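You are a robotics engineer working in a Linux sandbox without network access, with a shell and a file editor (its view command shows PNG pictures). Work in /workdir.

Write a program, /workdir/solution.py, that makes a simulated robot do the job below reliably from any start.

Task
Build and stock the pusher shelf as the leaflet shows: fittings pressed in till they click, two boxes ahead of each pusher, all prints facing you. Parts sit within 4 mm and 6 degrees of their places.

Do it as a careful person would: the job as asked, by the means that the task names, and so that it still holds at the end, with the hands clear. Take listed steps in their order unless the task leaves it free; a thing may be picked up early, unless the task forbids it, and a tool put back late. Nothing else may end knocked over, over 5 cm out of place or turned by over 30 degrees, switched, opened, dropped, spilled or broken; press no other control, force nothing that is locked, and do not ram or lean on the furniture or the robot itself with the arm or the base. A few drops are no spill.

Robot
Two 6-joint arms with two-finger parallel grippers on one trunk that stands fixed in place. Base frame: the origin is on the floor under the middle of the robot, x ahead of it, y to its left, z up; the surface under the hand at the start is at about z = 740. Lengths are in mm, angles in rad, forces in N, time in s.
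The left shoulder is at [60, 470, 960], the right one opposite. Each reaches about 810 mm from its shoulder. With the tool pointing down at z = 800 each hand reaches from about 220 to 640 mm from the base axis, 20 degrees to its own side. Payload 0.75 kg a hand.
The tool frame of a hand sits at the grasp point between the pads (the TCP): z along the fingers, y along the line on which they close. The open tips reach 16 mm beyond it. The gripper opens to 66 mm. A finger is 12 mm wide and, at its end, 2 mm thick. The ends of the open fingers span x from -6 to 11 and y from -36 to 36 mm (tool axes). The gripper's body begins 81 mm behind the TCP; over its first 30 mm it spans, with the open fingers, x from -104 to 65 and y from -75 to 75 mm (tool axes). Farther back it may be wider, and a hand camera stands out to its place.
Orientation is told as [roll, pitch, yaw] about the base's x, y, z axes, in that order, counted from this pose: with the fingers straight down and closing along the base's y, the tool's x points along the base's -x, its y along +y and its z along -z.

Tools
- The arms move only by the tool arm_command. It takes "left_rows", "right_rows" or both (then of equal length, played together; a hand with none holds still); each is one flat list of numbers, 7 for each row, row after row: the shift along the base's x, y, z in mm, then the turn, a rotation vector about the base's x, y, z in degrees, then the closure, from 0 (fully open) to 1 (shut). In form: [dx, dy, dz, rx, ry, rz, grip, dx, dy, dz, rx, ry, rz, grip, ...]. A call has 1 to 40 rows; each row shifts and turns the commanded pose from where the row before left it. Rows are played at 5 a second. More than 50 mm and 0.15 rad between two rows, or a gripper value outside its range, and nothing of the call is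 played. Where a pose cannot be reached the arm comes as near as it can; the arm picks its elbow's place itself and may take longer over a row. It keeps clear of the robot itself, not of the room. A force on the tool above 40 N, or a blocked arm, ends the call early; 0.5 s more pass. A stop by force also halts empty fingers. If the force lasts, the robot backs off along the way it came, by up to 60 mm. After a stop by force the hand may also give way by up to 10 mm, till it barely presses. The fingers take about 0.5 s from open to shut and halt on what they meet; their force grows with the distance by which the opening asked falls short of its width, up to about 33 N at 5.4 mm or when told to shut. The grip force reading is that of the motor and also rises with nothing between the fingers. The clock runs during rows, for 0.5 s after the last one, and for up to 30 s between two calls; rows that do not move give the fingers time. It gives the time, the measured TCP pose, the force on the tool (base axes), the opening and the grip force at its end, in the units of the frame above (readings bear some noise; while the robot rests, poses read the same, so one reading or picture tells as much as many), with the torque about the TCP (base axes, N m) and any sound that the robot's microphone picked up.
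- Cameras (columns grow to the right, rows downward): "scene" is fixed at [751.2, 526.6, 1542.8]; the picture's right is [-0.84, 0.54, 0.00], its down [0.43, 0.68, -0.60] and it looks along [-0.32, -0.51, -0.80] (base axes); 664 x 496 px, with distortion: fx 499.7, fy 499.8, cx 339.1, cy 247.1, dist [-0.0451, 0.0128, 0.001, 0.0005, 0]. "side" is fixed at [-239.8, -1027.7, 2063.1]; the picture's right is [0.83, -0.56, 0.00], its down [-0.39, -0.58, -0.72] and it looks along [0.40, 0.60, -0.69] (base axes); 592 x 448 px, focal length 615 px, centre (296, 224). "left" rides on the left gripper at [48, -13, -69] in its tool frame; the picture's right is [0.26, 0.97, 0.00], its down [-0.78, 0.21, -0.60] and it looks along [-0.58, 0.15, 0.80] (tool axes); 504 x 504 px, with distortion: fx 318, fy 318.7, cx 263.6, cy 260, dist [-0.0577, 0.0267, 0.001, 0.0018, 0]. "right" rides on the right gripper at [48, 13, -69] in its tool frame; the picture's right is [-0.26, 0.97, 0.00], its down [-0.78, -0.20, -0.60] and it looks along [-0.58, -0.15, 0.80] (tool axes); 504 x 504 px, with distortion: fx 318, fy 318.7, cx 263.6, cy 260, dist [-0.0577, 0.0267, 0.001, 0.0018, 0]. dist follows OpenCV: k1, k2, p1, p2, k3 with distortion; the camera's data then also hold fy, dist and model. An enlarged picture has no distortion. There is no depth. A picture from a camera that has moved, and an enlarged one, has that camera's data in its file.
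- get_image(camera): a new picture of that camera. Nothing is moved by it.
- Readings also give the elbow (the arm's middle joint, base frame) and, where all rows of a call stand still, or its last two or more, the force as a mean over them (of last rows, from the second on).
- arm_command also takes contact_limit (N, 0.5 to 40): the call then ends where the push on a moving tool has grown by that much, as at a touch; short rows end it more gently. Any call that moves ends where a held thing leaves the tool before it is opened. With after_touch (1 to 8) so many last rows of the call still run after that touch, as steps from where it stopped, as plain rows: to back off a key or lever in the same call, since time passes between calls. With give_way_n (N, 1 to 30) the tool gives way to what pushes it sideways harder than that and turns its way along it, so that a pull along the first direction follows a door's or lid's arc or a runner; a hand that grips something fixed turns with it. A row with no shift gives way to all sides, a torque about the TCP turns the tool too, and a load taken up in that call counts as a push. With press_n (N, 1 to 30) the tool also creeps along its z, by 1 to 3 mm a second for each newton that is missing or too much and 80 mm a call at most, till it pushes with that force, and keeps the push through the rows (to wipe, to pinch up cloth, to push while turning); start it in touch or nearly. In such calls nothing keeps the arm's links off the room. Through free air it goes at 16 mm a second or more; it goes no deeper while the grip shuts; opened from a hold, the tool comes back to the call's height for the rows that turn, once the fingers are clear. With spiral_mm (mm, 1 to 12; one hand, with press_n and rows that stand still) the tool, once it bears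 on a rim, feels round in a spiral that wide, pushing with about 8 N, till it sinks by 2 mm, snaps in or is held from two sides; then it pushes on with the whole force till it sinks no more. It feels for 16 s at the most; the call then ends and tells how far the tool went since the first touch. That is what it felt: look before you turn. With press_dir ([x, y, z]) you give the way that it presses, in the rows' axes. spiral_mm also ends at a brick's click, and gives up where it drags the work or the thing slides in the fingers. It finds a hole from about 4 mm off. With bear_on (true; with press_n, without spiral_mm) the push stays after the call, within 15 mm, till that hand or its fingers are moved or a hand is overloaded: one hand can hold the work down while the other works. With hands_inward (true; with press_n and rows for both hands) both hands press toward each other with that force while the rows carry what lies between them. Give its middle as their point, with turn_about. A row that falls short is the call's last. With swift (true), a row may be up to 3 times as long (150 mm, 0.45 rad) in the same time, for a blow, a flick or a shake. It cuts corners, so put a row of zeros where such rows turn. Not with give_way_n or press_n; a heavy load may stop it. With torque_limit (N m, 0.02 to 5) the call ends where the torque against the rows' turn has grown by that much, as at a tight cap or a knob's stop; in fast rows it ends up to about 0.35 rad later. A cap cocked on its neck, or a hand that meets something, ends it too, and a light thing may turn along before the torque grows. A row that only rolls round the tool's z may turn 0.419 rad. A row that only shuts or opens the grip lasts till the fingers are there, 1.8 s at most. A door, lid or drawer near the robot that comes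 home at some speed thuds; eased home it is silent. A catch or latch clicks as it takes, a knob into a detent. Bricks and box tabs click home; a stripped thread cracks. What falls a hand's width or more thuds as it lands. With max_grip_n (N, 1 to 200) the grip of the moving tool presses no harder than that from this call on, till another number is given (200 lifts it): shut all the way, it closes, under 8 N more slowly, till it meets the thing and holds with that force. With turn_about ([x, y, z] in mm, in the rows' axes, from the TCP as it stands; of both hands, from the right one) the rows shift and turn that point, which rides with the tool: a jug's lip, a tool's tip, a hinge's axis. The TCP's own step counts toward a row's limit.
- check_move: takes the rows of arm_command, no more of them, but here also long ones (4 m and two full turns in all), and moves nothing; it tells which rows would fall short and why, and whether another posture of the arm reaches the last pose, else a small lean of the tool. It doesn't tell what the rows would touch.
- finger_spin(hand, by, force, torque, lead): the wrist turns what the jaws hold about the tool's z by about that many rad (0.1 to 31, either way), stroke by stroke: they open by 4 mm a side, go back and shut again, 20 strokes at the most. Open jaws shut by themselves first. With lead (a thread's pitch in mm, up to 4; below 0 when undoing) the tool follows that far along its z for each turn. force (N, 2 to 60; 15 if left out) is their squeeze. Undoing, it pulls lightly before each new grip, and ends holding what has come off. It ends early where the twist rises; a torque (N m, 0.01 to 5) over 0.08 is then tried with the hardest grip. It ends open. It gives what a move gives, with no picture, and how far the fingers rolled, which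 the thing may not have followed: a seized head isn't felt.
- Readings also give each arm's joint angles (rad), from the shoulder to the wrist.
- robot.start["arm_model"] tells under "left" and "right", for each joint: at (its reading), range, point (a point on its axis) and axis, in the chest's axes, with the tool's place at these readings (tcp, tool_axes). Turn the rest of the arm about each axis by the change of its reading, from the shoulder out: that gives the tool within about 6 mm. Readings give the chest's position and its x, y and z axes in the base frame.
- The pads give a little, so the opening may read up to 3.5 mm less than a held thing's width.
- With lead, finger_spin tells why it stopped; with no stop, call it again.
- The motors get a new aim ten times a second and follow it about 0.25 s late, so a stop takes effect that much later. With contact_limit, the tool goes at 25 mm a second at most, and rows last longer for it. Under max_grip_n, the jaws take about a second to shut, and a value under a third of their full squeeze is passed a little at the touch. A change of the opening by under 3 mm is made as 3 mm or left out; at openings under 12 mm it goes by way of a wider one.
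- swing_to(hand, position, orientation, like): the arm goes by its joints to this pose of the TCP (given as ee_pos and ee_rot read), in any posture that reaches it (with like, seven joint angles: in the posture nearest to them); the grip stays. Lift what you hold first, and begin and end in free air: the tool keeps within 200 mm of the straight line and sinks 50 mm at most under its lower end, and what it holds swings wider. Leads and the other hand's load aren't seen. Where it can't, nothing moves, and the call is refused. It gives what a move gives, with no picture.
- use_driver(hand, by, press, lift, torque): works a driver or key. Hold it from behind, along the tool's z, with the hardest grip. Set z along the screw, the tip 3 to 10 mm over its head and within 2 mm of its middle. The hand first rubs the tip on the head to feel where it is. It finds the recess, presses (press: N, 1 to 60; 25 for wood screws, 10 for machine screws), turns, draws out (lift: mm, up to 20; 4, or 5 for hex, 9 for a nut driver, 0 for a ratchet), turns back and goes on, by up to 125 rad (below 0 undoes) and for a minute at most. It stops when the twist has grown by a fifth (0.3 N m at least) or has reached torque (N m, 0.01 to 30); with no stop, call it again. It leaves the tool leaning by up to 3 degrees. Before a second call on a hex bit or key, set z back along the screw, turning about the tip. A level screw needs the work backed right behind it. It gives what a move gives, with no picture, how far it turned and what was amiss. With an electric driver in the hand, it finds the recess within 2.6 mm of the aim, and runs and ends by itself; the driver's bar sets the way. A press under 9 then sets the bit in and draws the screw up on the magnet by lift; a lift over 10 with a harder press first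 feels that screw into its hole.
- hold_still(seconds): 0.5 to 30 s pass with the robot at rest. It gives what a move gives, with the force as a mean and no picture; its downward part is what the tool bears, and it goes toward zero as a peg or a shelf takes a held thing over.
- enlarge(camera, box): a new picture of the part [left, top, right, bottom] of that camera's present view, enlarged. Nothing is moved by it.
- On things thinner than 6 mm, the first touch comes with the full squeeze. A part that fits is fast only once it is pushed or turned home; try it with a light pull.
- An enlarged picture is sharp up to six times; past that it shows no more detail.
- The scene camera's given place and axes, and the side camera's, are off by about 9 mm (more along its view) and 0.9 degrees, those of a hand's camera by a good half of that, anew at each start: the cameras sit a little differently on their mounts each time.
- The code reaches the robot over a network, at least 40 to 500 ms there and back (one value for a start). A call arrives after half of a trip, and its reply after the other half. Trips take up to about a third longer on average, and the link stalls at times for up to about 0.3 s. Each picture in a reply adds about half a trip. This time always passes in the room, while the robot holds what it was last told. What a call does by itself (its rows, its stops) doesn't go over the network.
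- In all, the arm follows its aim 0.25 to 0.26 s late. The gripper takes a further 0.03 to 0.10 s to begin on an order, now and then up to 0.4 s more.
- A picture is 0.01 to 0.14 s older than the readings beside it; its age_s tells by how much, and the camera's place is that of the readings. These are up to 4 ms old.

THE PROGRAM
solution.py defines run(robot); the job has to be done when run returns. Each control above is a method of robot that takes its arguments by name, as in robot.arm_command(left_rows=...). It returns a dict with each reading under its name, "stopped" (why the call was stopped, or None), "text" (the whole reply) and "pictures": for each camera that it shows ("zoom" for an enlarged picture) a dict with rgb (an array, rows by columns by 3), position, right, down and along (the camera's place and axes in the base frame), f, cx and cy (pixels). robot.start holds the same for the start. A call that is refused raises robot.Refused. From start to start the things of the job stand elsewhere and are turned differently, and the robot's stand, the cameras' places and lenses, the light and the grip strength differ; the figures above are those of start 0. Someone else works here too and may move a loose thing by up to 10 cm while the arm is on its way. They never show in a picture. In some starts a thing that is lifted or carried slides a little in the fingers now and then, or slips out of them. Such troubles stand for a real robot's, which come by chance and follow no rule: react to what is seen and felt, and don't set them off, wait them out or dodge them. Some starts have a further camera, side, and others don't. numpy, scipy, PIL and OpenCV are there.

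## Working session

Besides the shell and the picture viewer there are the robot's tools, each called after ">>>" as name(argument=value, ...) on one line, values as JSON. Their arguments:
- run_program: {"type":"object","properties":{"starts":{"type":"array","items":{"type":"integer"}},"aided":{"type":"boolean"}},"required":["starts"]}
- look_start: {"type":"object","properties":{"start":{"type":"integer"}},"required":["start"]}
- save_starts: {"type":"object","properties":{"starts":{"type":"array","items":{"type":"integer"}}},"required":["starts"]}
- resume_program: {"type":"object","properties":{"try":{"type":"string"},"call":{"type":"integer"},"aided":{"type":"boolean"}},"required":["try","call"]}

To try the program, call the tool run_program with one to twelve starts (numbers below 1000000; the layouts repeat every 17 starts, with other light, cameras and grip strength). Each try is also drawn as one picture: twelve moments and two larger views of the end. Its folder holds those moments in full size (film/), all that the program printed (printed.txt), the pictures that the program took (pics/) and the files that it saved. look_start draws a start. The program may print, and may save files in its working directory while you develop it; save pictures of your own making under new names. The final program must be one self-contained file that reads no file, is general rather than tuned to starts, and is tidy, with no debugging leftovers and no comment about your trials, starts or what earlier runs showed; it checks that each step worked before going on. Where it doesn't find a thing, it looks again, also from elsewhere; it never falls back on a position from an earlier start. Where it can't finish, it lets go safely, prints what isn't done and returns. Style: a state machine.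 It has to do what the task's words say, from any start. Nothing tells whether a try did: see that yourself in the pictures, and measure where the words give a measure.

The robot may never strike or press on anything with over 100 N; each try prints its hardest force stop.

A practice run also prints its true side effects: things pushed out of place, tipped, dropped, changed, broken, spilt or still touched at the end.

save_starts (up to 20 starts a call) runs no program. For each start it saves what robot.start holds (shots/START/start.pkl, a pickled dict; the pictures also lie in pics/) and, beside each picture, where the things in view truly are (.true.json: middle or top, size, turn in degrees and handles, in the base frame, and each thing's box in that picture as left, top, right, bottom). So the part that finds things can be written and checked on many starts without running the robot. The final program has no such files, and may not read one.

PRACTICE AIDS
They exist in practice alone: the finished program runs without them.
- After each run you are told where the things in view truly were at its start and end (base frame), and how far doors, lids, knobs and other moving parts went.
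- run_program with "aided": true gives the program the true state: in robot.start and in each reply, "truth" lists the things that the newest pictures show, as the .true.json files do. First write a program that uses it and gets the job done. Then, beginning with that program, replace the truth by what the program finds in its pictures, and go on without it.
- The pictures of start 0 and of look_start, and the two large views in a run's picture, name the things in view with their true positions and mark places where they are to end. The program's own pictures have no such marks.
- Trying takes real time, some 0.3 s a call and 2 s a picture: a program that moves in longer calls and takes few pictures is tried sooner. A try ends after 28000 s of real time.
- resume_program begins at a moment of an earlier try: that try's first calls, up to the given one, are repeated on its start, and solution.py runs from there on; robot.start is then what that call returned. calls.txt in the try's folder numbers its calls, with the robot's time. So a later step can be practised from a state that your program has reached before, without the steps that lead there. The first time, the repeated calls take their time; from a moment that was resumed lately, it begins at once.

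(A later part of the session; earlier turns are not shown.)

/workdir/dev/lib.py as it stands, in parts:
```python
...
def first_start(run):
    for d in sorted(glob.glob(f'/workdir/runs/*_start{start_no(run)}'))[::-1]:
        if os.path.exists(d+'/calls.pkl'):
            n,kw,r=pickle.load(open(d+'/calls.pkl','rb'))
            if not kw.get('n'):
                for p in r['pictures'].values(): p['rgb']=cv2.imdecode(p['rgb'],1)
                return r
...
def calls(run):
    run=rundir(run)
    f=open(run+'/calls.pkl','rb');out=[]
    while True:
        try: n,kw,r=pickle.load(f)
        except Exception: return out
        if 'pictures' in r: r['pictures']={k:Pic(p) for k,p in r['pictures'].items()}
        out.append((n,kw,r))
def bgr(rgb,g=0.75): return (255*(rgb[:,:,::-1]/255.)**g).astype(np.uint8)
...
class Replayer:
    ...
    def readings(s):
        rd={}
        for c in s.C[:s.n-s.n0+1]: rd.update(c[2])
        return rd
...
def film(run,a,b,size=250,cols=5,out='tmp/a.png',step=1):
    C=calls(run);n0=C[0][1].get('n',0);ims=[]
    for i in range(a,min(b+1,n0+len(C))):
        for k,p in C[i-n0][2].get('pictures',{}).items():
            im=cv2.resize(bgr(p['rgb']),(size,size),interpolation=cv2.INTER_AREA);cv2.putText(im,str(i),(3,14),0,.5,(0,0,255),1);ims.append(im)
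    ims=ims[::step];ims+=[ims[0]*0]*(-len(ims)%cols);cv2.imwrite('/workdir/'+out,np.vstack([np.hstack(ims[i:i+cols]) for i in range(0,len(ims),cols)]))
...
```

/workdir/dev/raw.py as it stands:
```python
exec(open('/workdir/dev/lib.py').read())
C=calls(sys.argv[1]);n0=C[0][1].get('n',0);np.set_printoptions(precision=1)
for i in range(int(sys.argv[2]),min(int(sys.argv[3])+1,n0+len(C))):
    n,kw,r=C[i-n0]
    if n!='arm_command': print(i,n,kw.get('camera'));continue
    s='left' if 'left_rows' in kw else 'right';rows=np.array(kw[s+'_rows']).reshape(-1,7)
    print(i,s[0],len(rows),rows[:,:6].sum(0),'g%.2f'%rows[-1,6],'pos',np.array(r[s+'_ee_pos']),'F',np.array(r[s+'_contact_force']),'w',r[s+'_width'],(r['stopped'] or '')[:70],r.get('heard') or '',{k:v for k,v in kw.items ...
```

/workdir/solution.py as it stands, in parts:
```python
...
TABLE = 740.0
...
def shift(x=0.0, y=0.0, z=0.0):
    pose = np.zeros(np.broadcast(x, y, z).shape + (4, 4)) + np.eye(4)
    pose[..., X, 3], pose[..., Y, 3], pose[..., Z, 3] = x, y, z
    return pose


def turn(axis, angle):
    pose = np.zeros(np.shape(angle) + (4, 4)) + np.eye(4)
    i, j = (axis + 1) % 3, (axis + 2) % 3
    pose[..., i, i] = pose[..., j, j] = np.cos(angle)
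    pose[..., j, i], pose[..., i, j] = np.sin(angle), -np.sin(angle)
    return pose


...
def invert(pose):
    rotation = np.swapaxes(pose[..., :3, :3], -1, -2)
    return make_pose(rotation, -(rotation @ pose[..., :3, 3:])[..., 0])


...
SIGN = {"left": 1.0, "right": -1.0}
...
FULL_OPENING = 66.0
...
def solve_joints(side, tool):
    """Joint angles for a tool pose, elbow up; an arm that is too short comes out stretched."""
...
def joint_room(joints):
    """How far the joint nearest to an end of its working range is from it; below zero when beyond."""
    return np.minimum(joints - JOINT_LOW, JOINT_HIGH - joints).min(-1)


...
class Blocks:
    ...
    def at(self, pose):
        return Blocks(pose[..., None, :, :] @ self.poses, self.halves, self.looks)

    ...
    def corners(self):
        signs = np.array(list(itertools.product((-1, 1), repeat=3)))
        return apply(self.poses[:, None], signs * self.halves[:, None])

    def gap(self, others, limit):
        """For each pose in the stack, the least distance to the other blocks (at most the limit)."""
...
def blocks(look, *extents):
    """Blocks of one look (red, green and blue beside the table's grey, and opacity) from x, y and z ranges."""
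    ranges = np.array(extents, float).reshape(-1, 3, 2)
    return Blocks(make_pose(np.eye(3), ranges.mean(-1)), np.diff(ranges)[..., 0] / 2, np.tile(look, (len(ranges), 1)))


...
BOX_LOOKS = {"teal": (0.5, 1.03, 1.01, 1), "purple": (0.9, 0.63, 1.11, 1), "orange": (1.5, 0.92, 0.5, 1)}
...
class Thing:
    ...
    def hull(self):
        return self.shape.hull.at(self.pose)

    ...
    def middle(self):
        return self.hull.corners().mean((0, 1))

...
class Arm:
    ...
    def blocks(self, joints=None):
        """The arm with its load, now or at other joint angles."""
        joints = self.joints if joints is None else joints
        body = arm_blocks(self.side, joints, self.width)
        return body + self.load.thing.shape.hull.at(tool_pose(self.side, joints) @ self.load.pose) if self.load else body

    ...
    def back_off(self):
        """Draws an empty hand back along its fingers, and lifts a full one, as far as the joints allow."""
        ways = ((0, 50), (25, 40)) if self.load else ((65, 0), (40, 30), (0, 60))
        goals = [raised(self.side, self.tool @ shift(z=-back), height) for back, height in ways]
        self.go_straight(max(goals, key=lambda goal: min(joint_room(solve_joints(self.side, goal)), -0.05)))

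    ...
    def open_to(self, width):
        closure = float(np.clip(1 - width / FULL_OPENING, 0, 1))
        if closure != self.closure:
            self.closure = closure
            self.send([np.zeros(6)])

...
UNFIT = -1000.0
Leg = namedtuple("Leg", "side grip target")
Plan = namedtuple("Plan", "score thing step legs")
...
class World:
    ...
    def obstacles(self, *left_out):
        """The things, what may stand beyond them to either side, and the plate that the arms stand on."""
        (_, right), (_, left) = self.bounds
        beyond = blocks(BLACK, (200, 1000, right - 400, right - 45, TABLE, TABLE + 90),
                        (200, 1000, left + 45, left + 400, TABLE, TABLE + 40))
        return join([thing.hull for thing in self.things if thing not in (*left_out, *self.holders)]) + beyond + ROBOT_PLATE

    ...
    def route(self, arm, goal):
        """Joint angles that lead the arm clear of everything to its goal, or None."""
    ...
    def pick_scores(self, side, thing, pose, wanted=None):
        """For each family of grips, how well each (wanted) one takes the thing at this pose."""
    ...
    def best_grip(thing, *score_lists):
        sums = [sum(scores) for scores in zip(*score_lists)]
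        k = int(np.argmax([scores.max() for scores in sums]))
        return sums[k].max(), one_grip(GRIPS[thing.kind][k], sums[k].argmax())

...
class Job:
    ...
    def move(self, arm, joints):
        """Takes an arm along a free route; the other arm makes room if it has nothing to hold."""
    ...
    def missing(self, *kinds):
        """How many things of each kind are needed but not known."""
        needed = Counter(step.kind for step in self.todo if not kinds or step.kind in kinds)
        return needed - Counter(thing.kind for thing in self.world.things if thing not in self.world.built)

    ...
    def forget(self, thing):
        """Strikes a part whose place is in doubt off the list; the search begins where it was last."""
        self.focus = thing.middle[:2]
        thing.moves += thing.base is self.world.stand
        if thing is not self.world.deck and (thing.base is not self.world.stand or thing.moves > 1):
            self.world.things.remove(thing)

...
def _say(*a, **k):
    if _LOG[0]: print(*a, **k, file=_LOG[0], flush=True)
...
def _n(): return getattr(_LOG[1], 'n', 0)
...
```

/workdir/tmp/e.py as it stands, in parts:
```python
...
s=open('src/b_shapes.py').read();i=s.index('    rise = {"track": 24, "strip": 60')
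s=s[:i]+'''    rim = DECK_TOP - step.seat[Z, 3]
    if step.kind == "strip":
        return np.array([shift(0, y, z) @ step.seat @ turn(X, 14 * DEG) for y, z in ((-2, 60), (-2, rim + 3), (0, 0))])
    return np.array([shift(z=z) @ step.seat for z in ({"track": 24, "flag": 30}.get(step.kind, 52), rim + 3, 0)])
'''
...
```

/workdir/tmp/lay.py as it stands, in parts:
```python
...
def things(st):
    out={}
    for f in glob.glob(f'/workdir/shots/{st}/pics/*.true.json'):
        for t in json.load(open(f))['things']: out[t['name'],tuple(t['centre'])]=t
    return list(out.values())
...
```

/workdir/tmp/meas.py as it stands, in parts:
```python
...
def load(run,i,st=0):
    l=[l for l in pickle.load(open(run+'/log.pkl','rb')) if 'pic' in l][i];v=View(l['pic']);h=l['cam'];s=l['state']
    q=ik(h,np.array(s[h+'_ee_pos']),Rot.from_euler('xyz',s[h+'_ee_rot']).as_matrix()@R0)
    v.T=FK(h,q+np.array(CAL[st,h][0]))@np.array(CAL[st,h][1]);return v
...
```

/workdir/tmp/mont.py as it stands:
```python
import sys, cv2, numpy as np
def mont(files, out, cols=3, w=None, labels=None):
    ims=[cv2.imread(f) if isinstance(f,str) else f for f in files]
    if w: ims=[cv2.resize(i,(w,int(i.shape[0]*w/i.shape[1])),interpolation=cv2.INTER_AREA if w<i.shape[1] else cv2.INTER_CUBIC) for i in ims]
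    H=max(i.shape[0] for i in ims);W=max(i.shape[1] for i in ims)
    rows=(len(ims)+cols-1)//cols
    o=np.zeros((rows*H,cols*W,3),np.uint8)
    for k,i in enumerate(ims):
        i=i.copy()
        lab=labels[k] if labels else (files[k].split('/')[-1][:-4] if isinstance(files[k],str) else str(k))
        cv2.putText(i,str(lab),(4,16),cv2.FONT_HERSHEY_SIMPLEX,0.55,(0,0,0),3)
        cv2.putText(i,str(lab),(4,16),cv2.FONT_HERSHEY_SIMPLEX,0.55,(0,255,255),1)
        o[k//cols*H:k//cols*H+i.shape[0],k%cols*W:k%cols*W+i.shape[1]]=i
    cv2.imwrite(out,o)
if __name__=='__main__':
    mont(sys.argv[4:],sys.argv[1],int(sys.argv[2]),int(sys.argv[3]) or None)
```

```bash
cd /workdir; export OMP_NUM_THREADS=1 OPENBLAS_NUM_THREADS=1; cat > tmp/q.py <<'E'
exec(open('/workdir/dev/lib.py').read())
film('050_start76',86,106,size=330,cols=3)
E
python3 tmp/q.py; ls runs/050_start76 runs/050_start76/film | head -40
```

```text
runs/050_start76:
calls.pkl
calls.txt
film
film.png
log.txt
pics
printed.txt
solution.py
states.pkl

runs/050_start76/film:
00_0s.png
01_51s.png
02_92s.png
03_195s.png
04_312s.png
05_538s.png
06_742s.png
07_1014s.png
08_1272s.png
09_1576s.png
10_1846s.png
11_2192s.png
```

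View /workdir/tmp/a.png

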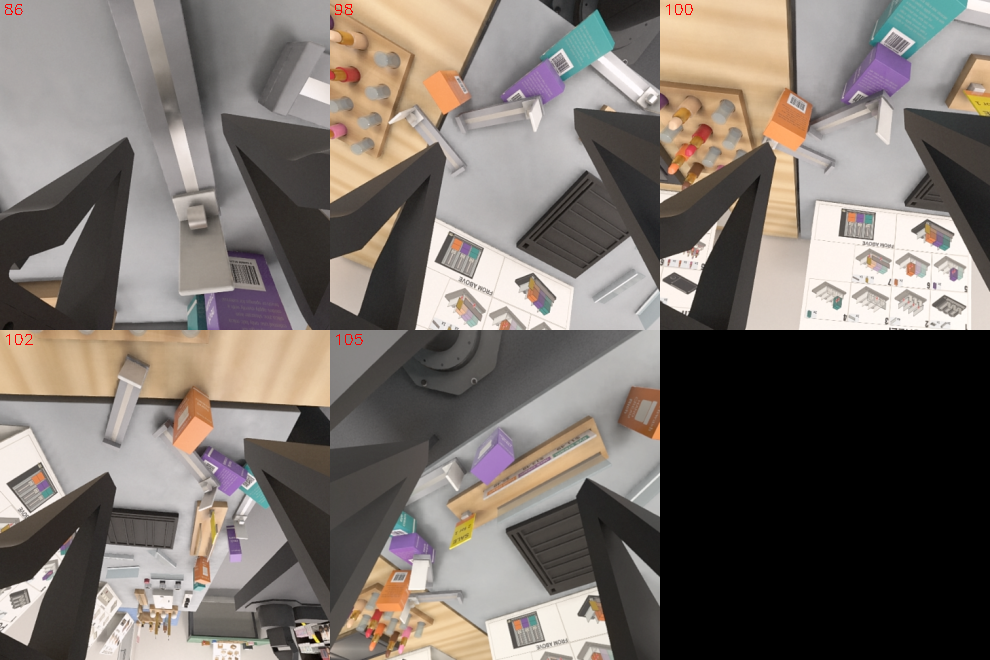

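```bash
cd /workdir; export OMP_NUM_THREADS=1 OPENBLAS_NUM_THREADS=1; cat > tmp/q.py <<'E'
exec(open('/workdir/dev/lib.py').read())
C=calls('050_start76')
ims=[]
for i,box in ((98,(150,0,450,300)),(100,(170,0,470,300)),(102,(200,50,480,330))):
    p=list(C[i][2]['pictures'].values())[0]['rgb'];a,b,c,d=box
    ims.append(cv2.resize(bgr(p[b:d,a:c]),(400,400),interpolation=cv2.INTER_CUBIC))
row2=[]
for i in range(134,142):
    if 'pictures' in C[i][2] and C[i][2]['pictures'] and len(row2)<3:
        im=cv2.resize(bgr(list(C[i][2]['pictures'].values())[0]['rgb']),(400,400));cv2.putText(im,str(i),(3,14),0,.5,(0,0,255),1);row2.append(im)
row2+=[ims[0]*0]*(3-len(row2))
cv2.imwrite('tmp/a.png',np.vstack([np.hstack(ims),np.hstack(row2)]))
E
python3 tmp/q.py; python3 dev/raw.py 050_start76 88 95 | cut -c1-260; cat tmp/mk.log
```

```text
88 r 2 [ 1.1  1.   1.   0.4 -0.3 -0.7] g0.30 pos [ 569.3 -167.3  780.6] F [ 4.6  3.9 -2.6] w 45.6   
89 r 6 [ -3.7  -2.2 -35.   -0.7   0.9   0. ] g0.30 pos [ 570.5 -166.9  763.9] F [1.9 0.7 1.9] w 45.6   
90 r 2 [-1.3  0.9 -1.4  0.2  0.4  0.6] g0.30 pos [ 568.9 -166.9  760.8] F [-3.8 -1.6  1.2] w 45.6   
91 r 1 [0. 0. 0. 0. 0. 0.] g1.00 pos [ 569.1 -166.8  760.4] F [1.9 0.8 3.2] w 28.8   
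92 r 6 [ 5.5  4.  64.2  1.3 -1.8  0.2] g1.00 pos [ 568.9 -167.3  803.1] F [ 0.3  0.3 -3.7] w 28.8   
93 r 23 [-219.3 -124.7  -27.1   -0.4    6.   -96.3] g1.00 pos [ 449.  -230.6  901.2] F [-2.2 -1.4 -1.1] w 0.0 stopped in row 12 (right hand): the held thing left the tool; the comm  
94 r 1 [0. 0. 0. 0. 0. 0.] g0.85 pos [ 449.3 -229.9  901.1] F [-0.9  0.4  0. ] w 10.0   
95 r 7 [-1.7  9.8 84.   1.9 -2.3  0.5] g0.85 pos [ 450.5 -221.3  975.2] F [ 0.3  0.5 -2.2] w 10.0   
```

View /workdir/tmp/a.png

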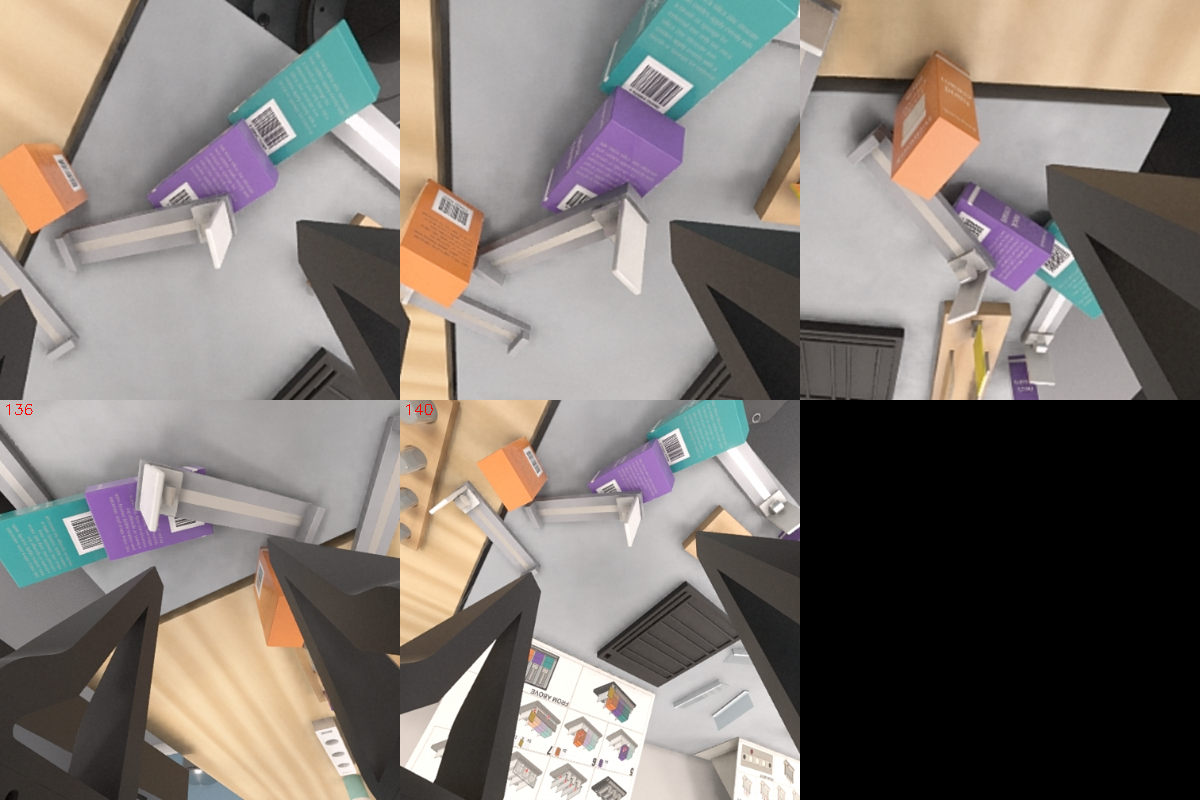

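```bash
cd /workdir; export OMP_NUM_THREADS=1 OPENBLAS_NUM_THREADS=1; cat tmp/drops.py | head -30; python3 tmp/drops.py 2>&1 | cut -c1-230 | tail -40; cat tmp/mk.log
```

```text
exec(open('/workdir/dev/lib.py').read())
np.set_printoptions(precision=0)
for d in sorted(glob.glob('/workdir/runs/04[5-9]_start*')+glob.glob('/workdir/runs/0[5-9]?_start*')):
    if not os.path.exists(d+'/log.txt'): continue
    L=open(d+'/log.txt').read()
    if 'has left the' not in L: continue
    C=calls(d);n0=C[0][1].get('n',0)
    for side in SIGN:
        w=None;t0=None
        for i,(n,kw,r) in enumerate(C):
            if f'{side}_width' not in r: continue
            rows=kw.get(f'{side}_rows')
            if rows and rows[-1]>0.99 and t0 is None and r[f'{side}_width']>0.6: t0=(i,r['time'],np.array(r[f'{side}_ee_pos']),r[f'{side}_width'])
            if rows and rows[-1]<0.99: t0=None
            if t0 and r[f'{side}_width']<0.5:
                if t0[3] not in (41,) and abs(t0[3]-41)>0.6: print(d[-11:],side,'grip',t0[0]+n0,'w',t0[3],'at',t0[2],'lost',i+n0,'dt %.0f'%(r['time']-t0[1]),np.array(r[f'{side}_ee_pos']),r['stopped'],r.get('heard'))
                t0=None
046_start19 right grip 73 w 28.8 at [ 522. -252.  761.] lost 74 dt 2 [ 522. -252.  805.] stopped in row 5 (right hand): the held thing left the tool; the commanded pose is now the measured one None
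046_start19 right grip 159 w 36.5 at [ 478. -127.  767.] lost 187 dt 46 [ 525. -214.  775.] stopped in row 1 (right hand): the held thing left the tool; the commanded pose is now the measured one None
046_start26 left grip 465 w 43.1 at [611. 224. 755.] lost 466 dt 2 [611. 225. 796.] stopped in row 6 (left hand): the held thing left the tool; the commanded pose is now the measured one None
048_start52 left grip 348 w 43.0 at [365. 431. 757.] lost 351 dt 8 [425. 339. 900.] stopped in row 9 (left hand): the held thing left the tool; the commanded pose is now the measured one None
048_start54 right grip 284 w 28.8 at [ 461. -329.  760.] lost 285 dt 2 [ 463. -328.  807.] stopped in row 6 (right hand): the held thing left the tool; the commanded pose is now the measured one None
048_start54 right grip 903 w 26.2 at [ 318. -166.  818.] lost 905 dt 4 [ 321. -162.  956.] stopped in row 4 (right hand): the held thing left the tool; the commanded pose is now the measured one None
048_start63 left grip 556 w 42.8 at [606. 226. 757.] lost 557 dt 2 [606. 227. 799.] stopped in row 6 (left hand): the held thing left the tool; the commanded pose is now the measured one None
048_start63 right grip 323 w 28.8 at [ 466. -302.  762.] lost 325 dt 5 [507. -90. 794.] stopped in row 13 (right hand): the held thing left the tool; the commanded pose is now the measured one None
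050_start74 left grip 510 w 42.8 at [421.  96. 758.] lost 511 dt 2 [421.  96. 803.] stopped in row 6 (left hand): the held thing left the tool; the commanded pose is now the measured one None
050_start74 right grip 184 w 36.4 at [540. -87. 766.] lost 197 dt 18 [ 532. -239.  776.] stopped in row 5 (right hand): the held thing left the tool; the commanded pose is now the measured one None
050_start74 right grip 269 w 28.8 at [ 359. -126.  761.] lost 271 dt 9 [ 545. -154.  791.] stopped in row 33 (right hand): the held thing left the tool; the commanded pose is now the measured one None
050_start76 right grip 91 w 28.8 at [ 569. -167.  760.] lost 93 dt 6 [ 449. -231.  901.] stopped in row 12 (right hand): the held thing left the tool; the commanded pose is now the measured one None
```

```bash
cd /workdir; cat dev/log.py; cat build.py; cat tmp/t8.py; cat tmp/mk.log; ls -la tmp/sights_* | tail -8; cat src/a_geometry.py | grep -n "^def \|^[A-Z]"; python3 - <<'E'
import json,glob
f=sorted(glob.glob('/workdir/shots/0/pics/*.true.json'))[0]
print(json.dumps([t for t in json.load(open(f))['things'] if 'divider' in t['name']][:1]))
E
```

```text
import pickle as _pickle, time as _time, traceback as _tb, io as _io, base64 as _b64, sys as _sys
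np.set_printoptions(suppress=True, precision=1, linewidth=200)
class _P(_pickle.Pickler):
    def persistent_id(s, o):
        if isinstance(o, type) and globals().get(o.__name__) is o and o.__name__ not in ('Counter',): return 'c:' + o.__name__
        if isinstance(o, Link): return 'link'
        if isinstance(o, Shape): return 's:' + [k for k, v in SHAPES.items() if v is o][0]
def _dumps(job):
    f = _io.BytesIO(); _P(f).dump(dict(job.__dict__, clicks=job.link.clicks)); return f.getvalue()
def _loads(job, data):
    class U(_pickle.Unpickler):
        def persistent_load(s, i): return job.link if i == 'link' else globals()[i[2:]] if i[0] == 'c' else SHAPES[i[2:]]
    job.__dict__.update(U(_io.BytesIO(data)).load()); job.link.clicks = job.__dict__.pop('clicks')
class _Logger:
    def __init__(s, robot, n=0):
        s.r = robot; s.start = robot.start; s.Refused = robot.Refused; s.n = n; s.f = open('calls.pkl', 'wb'); s.t = 0
        s.put(('start', {'n': n}, robot.start))
    def put(s, item):
        name, kw, r = item; r = dict(r)
        if 'pictures' in r:
            r['pictures'] = {k: dict(p, rgb=cv2.imencode('.png', p['rgb'])[1]) for k, p in r['pictures'].items() if name in ('start', 'get_image', 'enlarge')}
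        _pickle.dump((name, kw, r), s.f); s.f.flush()
    def __getattr__(s, name):
        def f(**kw):
            r = getattr(s.r, name)(**kw); s.n += 1; s.put((name, kw, r)); s.t = r.get('time', s.t)
            if r.get('heard'): _say('      heard', r['heard'])
            return r
        return f
_LOG = [None, None]
def _say(*a, **k):
    if _LOG[0]: print(*a, **k, file=_LOG[0], flush=True)
def _wrap(cls, name, before=None, after=None):
    inner = getattr(cls, name)
    def f(s, *a, **kw):
        t = _time.process_time(); b = before and before(s, *a, **kw)
        try: r = inner(s, *a, **kw)
        except Trouble as e:
            if cls is Job: _say('  TROUBLE in', name, e)
            raise
        if after: after(s, r, b, _time.process_time() - t, *a, **kw)
        return r
    f.__name__ = name; setattr(cls, name, f)
def _n(): return getattr(_LOG[1], 'n', 0)
def _state(name):
    def before(job):
        p = job.plan; d = ''
        if name == 'reach': d = '%s %s score %.0f at %s legs %s' % (p.thing.kind, p.step and p.step.name, p.score, p.thing.middle, [(l.side, l.grip.width, round(float(np.arccos(-l.grip.pose[2, 2].clip(-1, 1)) / DEG))) for l in p.legs])
        if name == 'slide_deck': d = '%s grip %s %s lean %.0f ' % (p.legs[0].side, p.legs[0].grip.width, apply(p.legs[0].grip.pose, TIP), np.arccos(-p.legs[0].grip.pose[2, 2]) / DEG) + ' -> '.join('%.0f,%.0f,%.0f' % (*q[:2, 3], yaw_of(q) / DEG) for q in p.legs[0].target[[0, -1]])
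        _say('[%d t=%.0f] %s %s' % (_n(), getattr(_LOG[1], 't', 0), name, d))
        if isinstance(_LOG[1], _Logger):
            with open('states.pkl', 'ab') as f: _pickle.dump((_n(), name, _dumps(job)), f)
    def after(job, r, b, t):
        if name == 'survey':
            for th in job.world.things: _say('    ', th.kind, th.middle, round(yaw_of(th.pose) / DEG), 'UNREAD' * (th in job.unread))
            _say('     offsets', [a.offsets / DEG for a in job.arms.values()], 'cpu %.0f' % t)
    _wrap(Job, name, before, after)
for _s in 'calibrate survey choose reach pick drag slide_deck hand_over set_down insert fit_in stock press_home check give_up step_done search recover read_box review inspect report park'.split():
    if hasattr(Job, _s): _state(_s)
def _m0(e, views, fr, reaches, steady=None):
    return {t: t.pose for t in fr}
def _m1(e, r, b, t, views, fr, reaches, steady=None):
    first = next(iter(fr)); held = [a for a in e.arms.values() if a.load]
    d = difference(b[first], first.pose)
    if reaches[0] == 40 and _JOB:
        side, grip, poses = _JOB[0].plan.legs[0]; arm = e.arms[side]; deck = e.world.deck
        return _say('    %d stroke %.0f,%.0f,%.0f z%.1f lead %.0f tips %s w %.1f F %s Tz %s sh %.2f' % (_n(), *deck.pose[:2, 3], yaw_of(deck.pose) / DEG, deck.pose[2, 3] - TABLE, yaw_of(invert(deck.pose) @ arm.tool @ invert(grip.pose)) / DEG, apply(invert(deck.pose) @ arm.tool, TIP) - apply(grip.pose, TIP), arm.width, arm.reading('contact_force'), arm.reading('torque')[2], r[deck]))
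    if reaches is FAR: return _say('      try %d' % (100 * r[first]), d[:3], end='')
    _say('    %d measure %s d=%s' % (_n(), ' '.join('%s%d' % (k.kind[:2], 100 * v) for k, v in r.items()), d * [1, 1, 1, 57, 57, 57]), 'drift', *[((e.arms[v.side].offsets - e.arms[v.side].usual_offsets) * 1e3).round().astype(int) for v in views],
         *['hand %s' % (difference(np.eye(4), shift(*-TIP) @ a.load.pose @ a.load.grip.pose @ shift(*TIP)) * [1, 1, 1, 57, 57, 57]) for a in held], '%.1fs' % t)
_wrap(Eyes, 'measure', _m0, _m1)
_wrap(Job, 'sight', None, lambda j, r, b, t, th, *a, **k: _say('      sight', difference(j.plan.legs[-1].target, r) * [1, 1, 1, 57, 57, 57]))
_wrap(Arm, 'home_in', lambda s, *a, **k: _n(), lambda s, r, b, t, *a, **k: _say('    %d home_in %d moves left %s' % (_n(), _n() - b, r)))
_wrap(Arm, 'push', None, lambda s, r, b, t, *a, **k: _say('    %d push F %s tip %s' % (_n(), s.reading('contact_force'), apply(s.tool, TIP))))
_wrap(Arm, 'ease', None, lambda s, r, b, t, *a, **k: _say('    %d ease F %s tip %s' % (_n(), s.reading('contact_force'), apply(s.tool, TIP))))
_wrap(Arm, 'take_weight', None, lambda s, r, b, t, *a, **k: _say('    %d take_weight %s F %s' % (_n(), s.burden * 1e3, s.reading('contact_force'))))
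_wrap(Arm, 'touch_down', None, lambda s, r, b, t, *a, **k: _say('    %d touch_down F %s tip %s' % (_n(), s.reading('contact_force'), apply(s.tool, TIP))))
_wrap(Arm, 'take', None, lambda s, r, b, t, *a, **k: _say('    %d take width %.1f tip %s' % (_n(), s.width, apply(s.tool, TIP))))
_RESUME = None
_JOB = []
_STOP = None
def _one_thread():
    import ctypes
    cv2.setNumThreads(1)
        for f in ('scipy_openblas_set_num_threads64_', 'scipy_openblas_set_num_threads'):
            try: getattr(ctypes.CDLL(p), f)(1)
            except Exception: pass
def run(robot):
    try: _one_thread()
    except Exception as e: print(e)
    _LOG[0] = open('log.txt', 'w'); _LOG[1] = _Logger(robot, _RESUME[0] if _RESUME else 0)
    job = Job(_LOG[1]); state = None; _JOB.append(job)
    if _STOP: _STOP(job)
    if _RESUME:
        job.link.readings.update(_RESUME[4]); _LOG[1].start = _RESUME[3]; job.link.readings.update(robot.start)
        _loads(job, _RESUME[2]); state = getattr(job, _RESUME[1])
    try: job.run(state)
    except Exception: _say(_tb.format_exc()); print(_tb.format_exc()[-600:])
    import resource; _say('END', _n(), _LOG[1].t, 'cpu %.0f' % _time.process_time(), 'MB', resource.getrusage(0).ru_maxrss >> 10)
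#!/usr/bin/env python3
"""build.py final | dev [extra.py] | resume RUN CALL [extra.py]"""
import sys,glob,pickle,base64,zlib
src=''.join(open(f).read() for f in sorted(glob.glob('/workdir/src/*.py')));a=sys.argv[1:]
if a[0]!='final':
    src+=open('/workdir/dev/log.py').read()
    if a[0]=='resume':
        exec(open('/workdir/dev/lib.py').read());run=rundir(a[1]);n=int(a[2]);C=calls(run);n0=C[0][1].get('n',0)
        S=[s for s in states(run) if s[0]==n];S=S[0] if len(a)<4 or a[3].endswith('.py') else [s for s in S if s[1]==a[3]][0]
        rd={}
        for c in C[:n-n0+1]: rd.update({k:v for k,v in c[2].items() if k!='pictures'})
        start=first_start(run);start={'pictures':{k:dict(p,rgb=np.zeros(p['rgb'].shape,np.uint8)) for k,p in start['pictures'].items()}}
        src+='\nimport zlib as _z\n_RESUME=_pickle.loads(_z.decompress(_b64.b64decode(%r)))\n'%base64.b64encode(zlib.compress(pickle.dumps((*S,start,rd))))
        print('resume',run,S[:2])
    if a[-1].endswith('.py'): src+='\n'+open(a[-1]).read()
open('/workdir/solution.py','w').write(src)
def _STOP(job):
    job.TROUBLES=12
-rw-r--r-- 1 agent agent  69292342 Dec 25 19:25 tmp/sights_048_start56.pkl
-rw-r--r-- 1 agent agent 109218388 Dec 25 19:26 tmp/sights_048_start58.pkl
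-rw-r--r-- 1 agent agent 131758535 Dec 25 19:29 tmp/sights_048_start59.pkl
-rw-r--r-- 1 agent agent 141587740 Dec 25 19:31 tmp/sights_048_start62.pkl
-rw-r--r-- 1 agent agent 131680014 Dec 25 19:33 tmp/sights_048_start63.pkl
-rw-r--r-- 1 agent agent 121688736 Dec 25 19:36 tmp/sights_048_start65.pkl
-rw-r--r-- 1 agent agent 117912960 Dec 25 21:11 tmp/sights_050_start67.pkl
-rw-r--r-- 1 agent agent  76381872 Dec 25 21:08 tmp/sights_050_start77.pkl
3:The hand cameras are first calibrated on the fingers and the joints on the shelf deck.  All things are
8:Lengths are in mm and angles in rad.  A pose is a 4 x 4 matrix; most functions take stacks of them.
9:In a thing's own frame X runs to its right, Y to its back and Z up from its underside.
21:DEG = np.pi / 180
22:X, Y, Z = 0, 1, 2
23:TABLE = 740.0
32:def shift(x=0.0, y=0.0, z=0.0):
38:def turn(axis, angle):
46:def make_pose(rotation, position):
52:def on_table(x, y, yaw):
56:def yaw_of(pose):
60:def flattened(pose):
64:def wrap(angle):
68:def invert(pose):
73:def apply(pose, points):
81:def twist(motion):
87:def difference(start, end):
93:def between(start, end, count):
99:def norm(vectors):
103:def unit(vectors):
109:SIGN = {"left": 1.0, "right": -1.0}
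110:SHOULDER = {"left": np.array([60.0, 470.0, 960.0]), "right": np.array([60.0, -470.0, 960.0])}
111:UPPER_ARM, ELBOW_OFFSET, FOREARM, HAND_LENGTH = 300.0, 59.55, 300.0, 199.7
112:JOINT_LOW = np.array([-2.0, -1.7, 0.58, -2.9, 0.25, -2.93])
113:JOINT_HIGH = np.array([2.6, 1.15, 2.95, 2.9, 2.08, 2.93])
114:TOOL_DOWN = turn(Y, np.pi)
115:TIP = np.array([3.4, 0.0, 16.0])
116:FULL_OPENING = 66.0
119:def link_poses(side, joints):
128:def tool_pose(side, joints):
132:def solve_joints(side, tool):
147:def joint_room(joints):
152:def raised(side, tool, height):
159:def jacobian(side, joints, point):
[{"name": "lane divider", "centre": [557.0, 194.0, 745.0], "size": [14.0, 140.0, 44.0], "yaw": 132.0, "tilt": 98, "foot_top_z": [735.0, 755.0], "box": [244, 237, 317, 325]}]
```

```bash
cd /workdir; cat > tmp/dropper.py <<'E'
def _STOP(job):
    job.TROUBLES=14
    rng=np.random.default_rng(int(abs(job.link.readings['left_ee_pos'][0]*1000+job.link.readings['right_ee_pos'][1]*77)))
    count=[0]
    def choose():
        w=job.world;job.plan=None;job.retries=0
        for kind,n in job.missing().items():
            for _ in range(n): job.todo.remove([s for s in job.todo if s.kind==kind][0])
        if count[0]>=6 or job.troubles>=8: return job.report
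        for _ in range(30):
            kind=rng.choice(['track','divider','box','fence','strip','flag'],p=[.28,.28,.17,.09,.09,.09])
            c=[t for t in w.loose if t.kind==kind or kind=='box' and t.kind in BOX_LOOKS]
            if not c: continue
            t=c[rng.integers(len(c))]
            opts=[(*w.best_grip(t,w.pick_scores(s,t,t.pose)),s) for s in SIGN];sc,g,s=max(opts,key=lambda o:o[0]+rng.normal(0,4))
            if sc>UNFIT/2:
                job.plan=Plan(sc,t,None,[Leg(s,g,None)]);return job.reach
        return job.report
    def drop():
        w=job.world;t=job.plan.thing;arm=job.arms[job.plan.legs[0].side];count[0]+=1
        others=[u for u in w.things if u is not t and u.kind!='leaflet' and not u.base]
        for _ in range(300):
            u=others[rng.integers(len(others))] if rng.random()>.25 else w.deck
            p=u.middle[:2]+rng.normal(0,50 if u is w.deck else 30,2)
            if p[0]<330 or p[0]>w.bounds[1,0]-40: continue
            G=turn(Z,rng.uniform(-1.5,1.5));P=G@t.pose;c=t.shape.hull.at(P).corners().reshape(-1,3)
            P=shift(*(p-c.mean(0)[:2]),TABLE+rng.uniform(60,140)-c[:,2].min())@P
            q=solve_joints(arm.side,P@invert(arm.load.pose))
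            if joint_room(q)>0.05 and arm.blocks(q).gap(w.obstacles(),25)>20 and w.route(arm,q): break
        job.move(arm,q);_say('  DROP',t.kind,_n(),t.middle)
        arm.load=None;arm.open_to(FULL_OPENING);job.forget(t) if t in w.things else None
        if t in w.things: w.things.remove(t)
        job.plan=None;arm.back_off();return job.search
    job.choose=choose;job.set_down=drop
    job.unread=[]
E
./build.py dev tmp/dropper.py; python3 -c "import ast;ast.parse(open('solution.py').read())"
```

```text
(no output)
```

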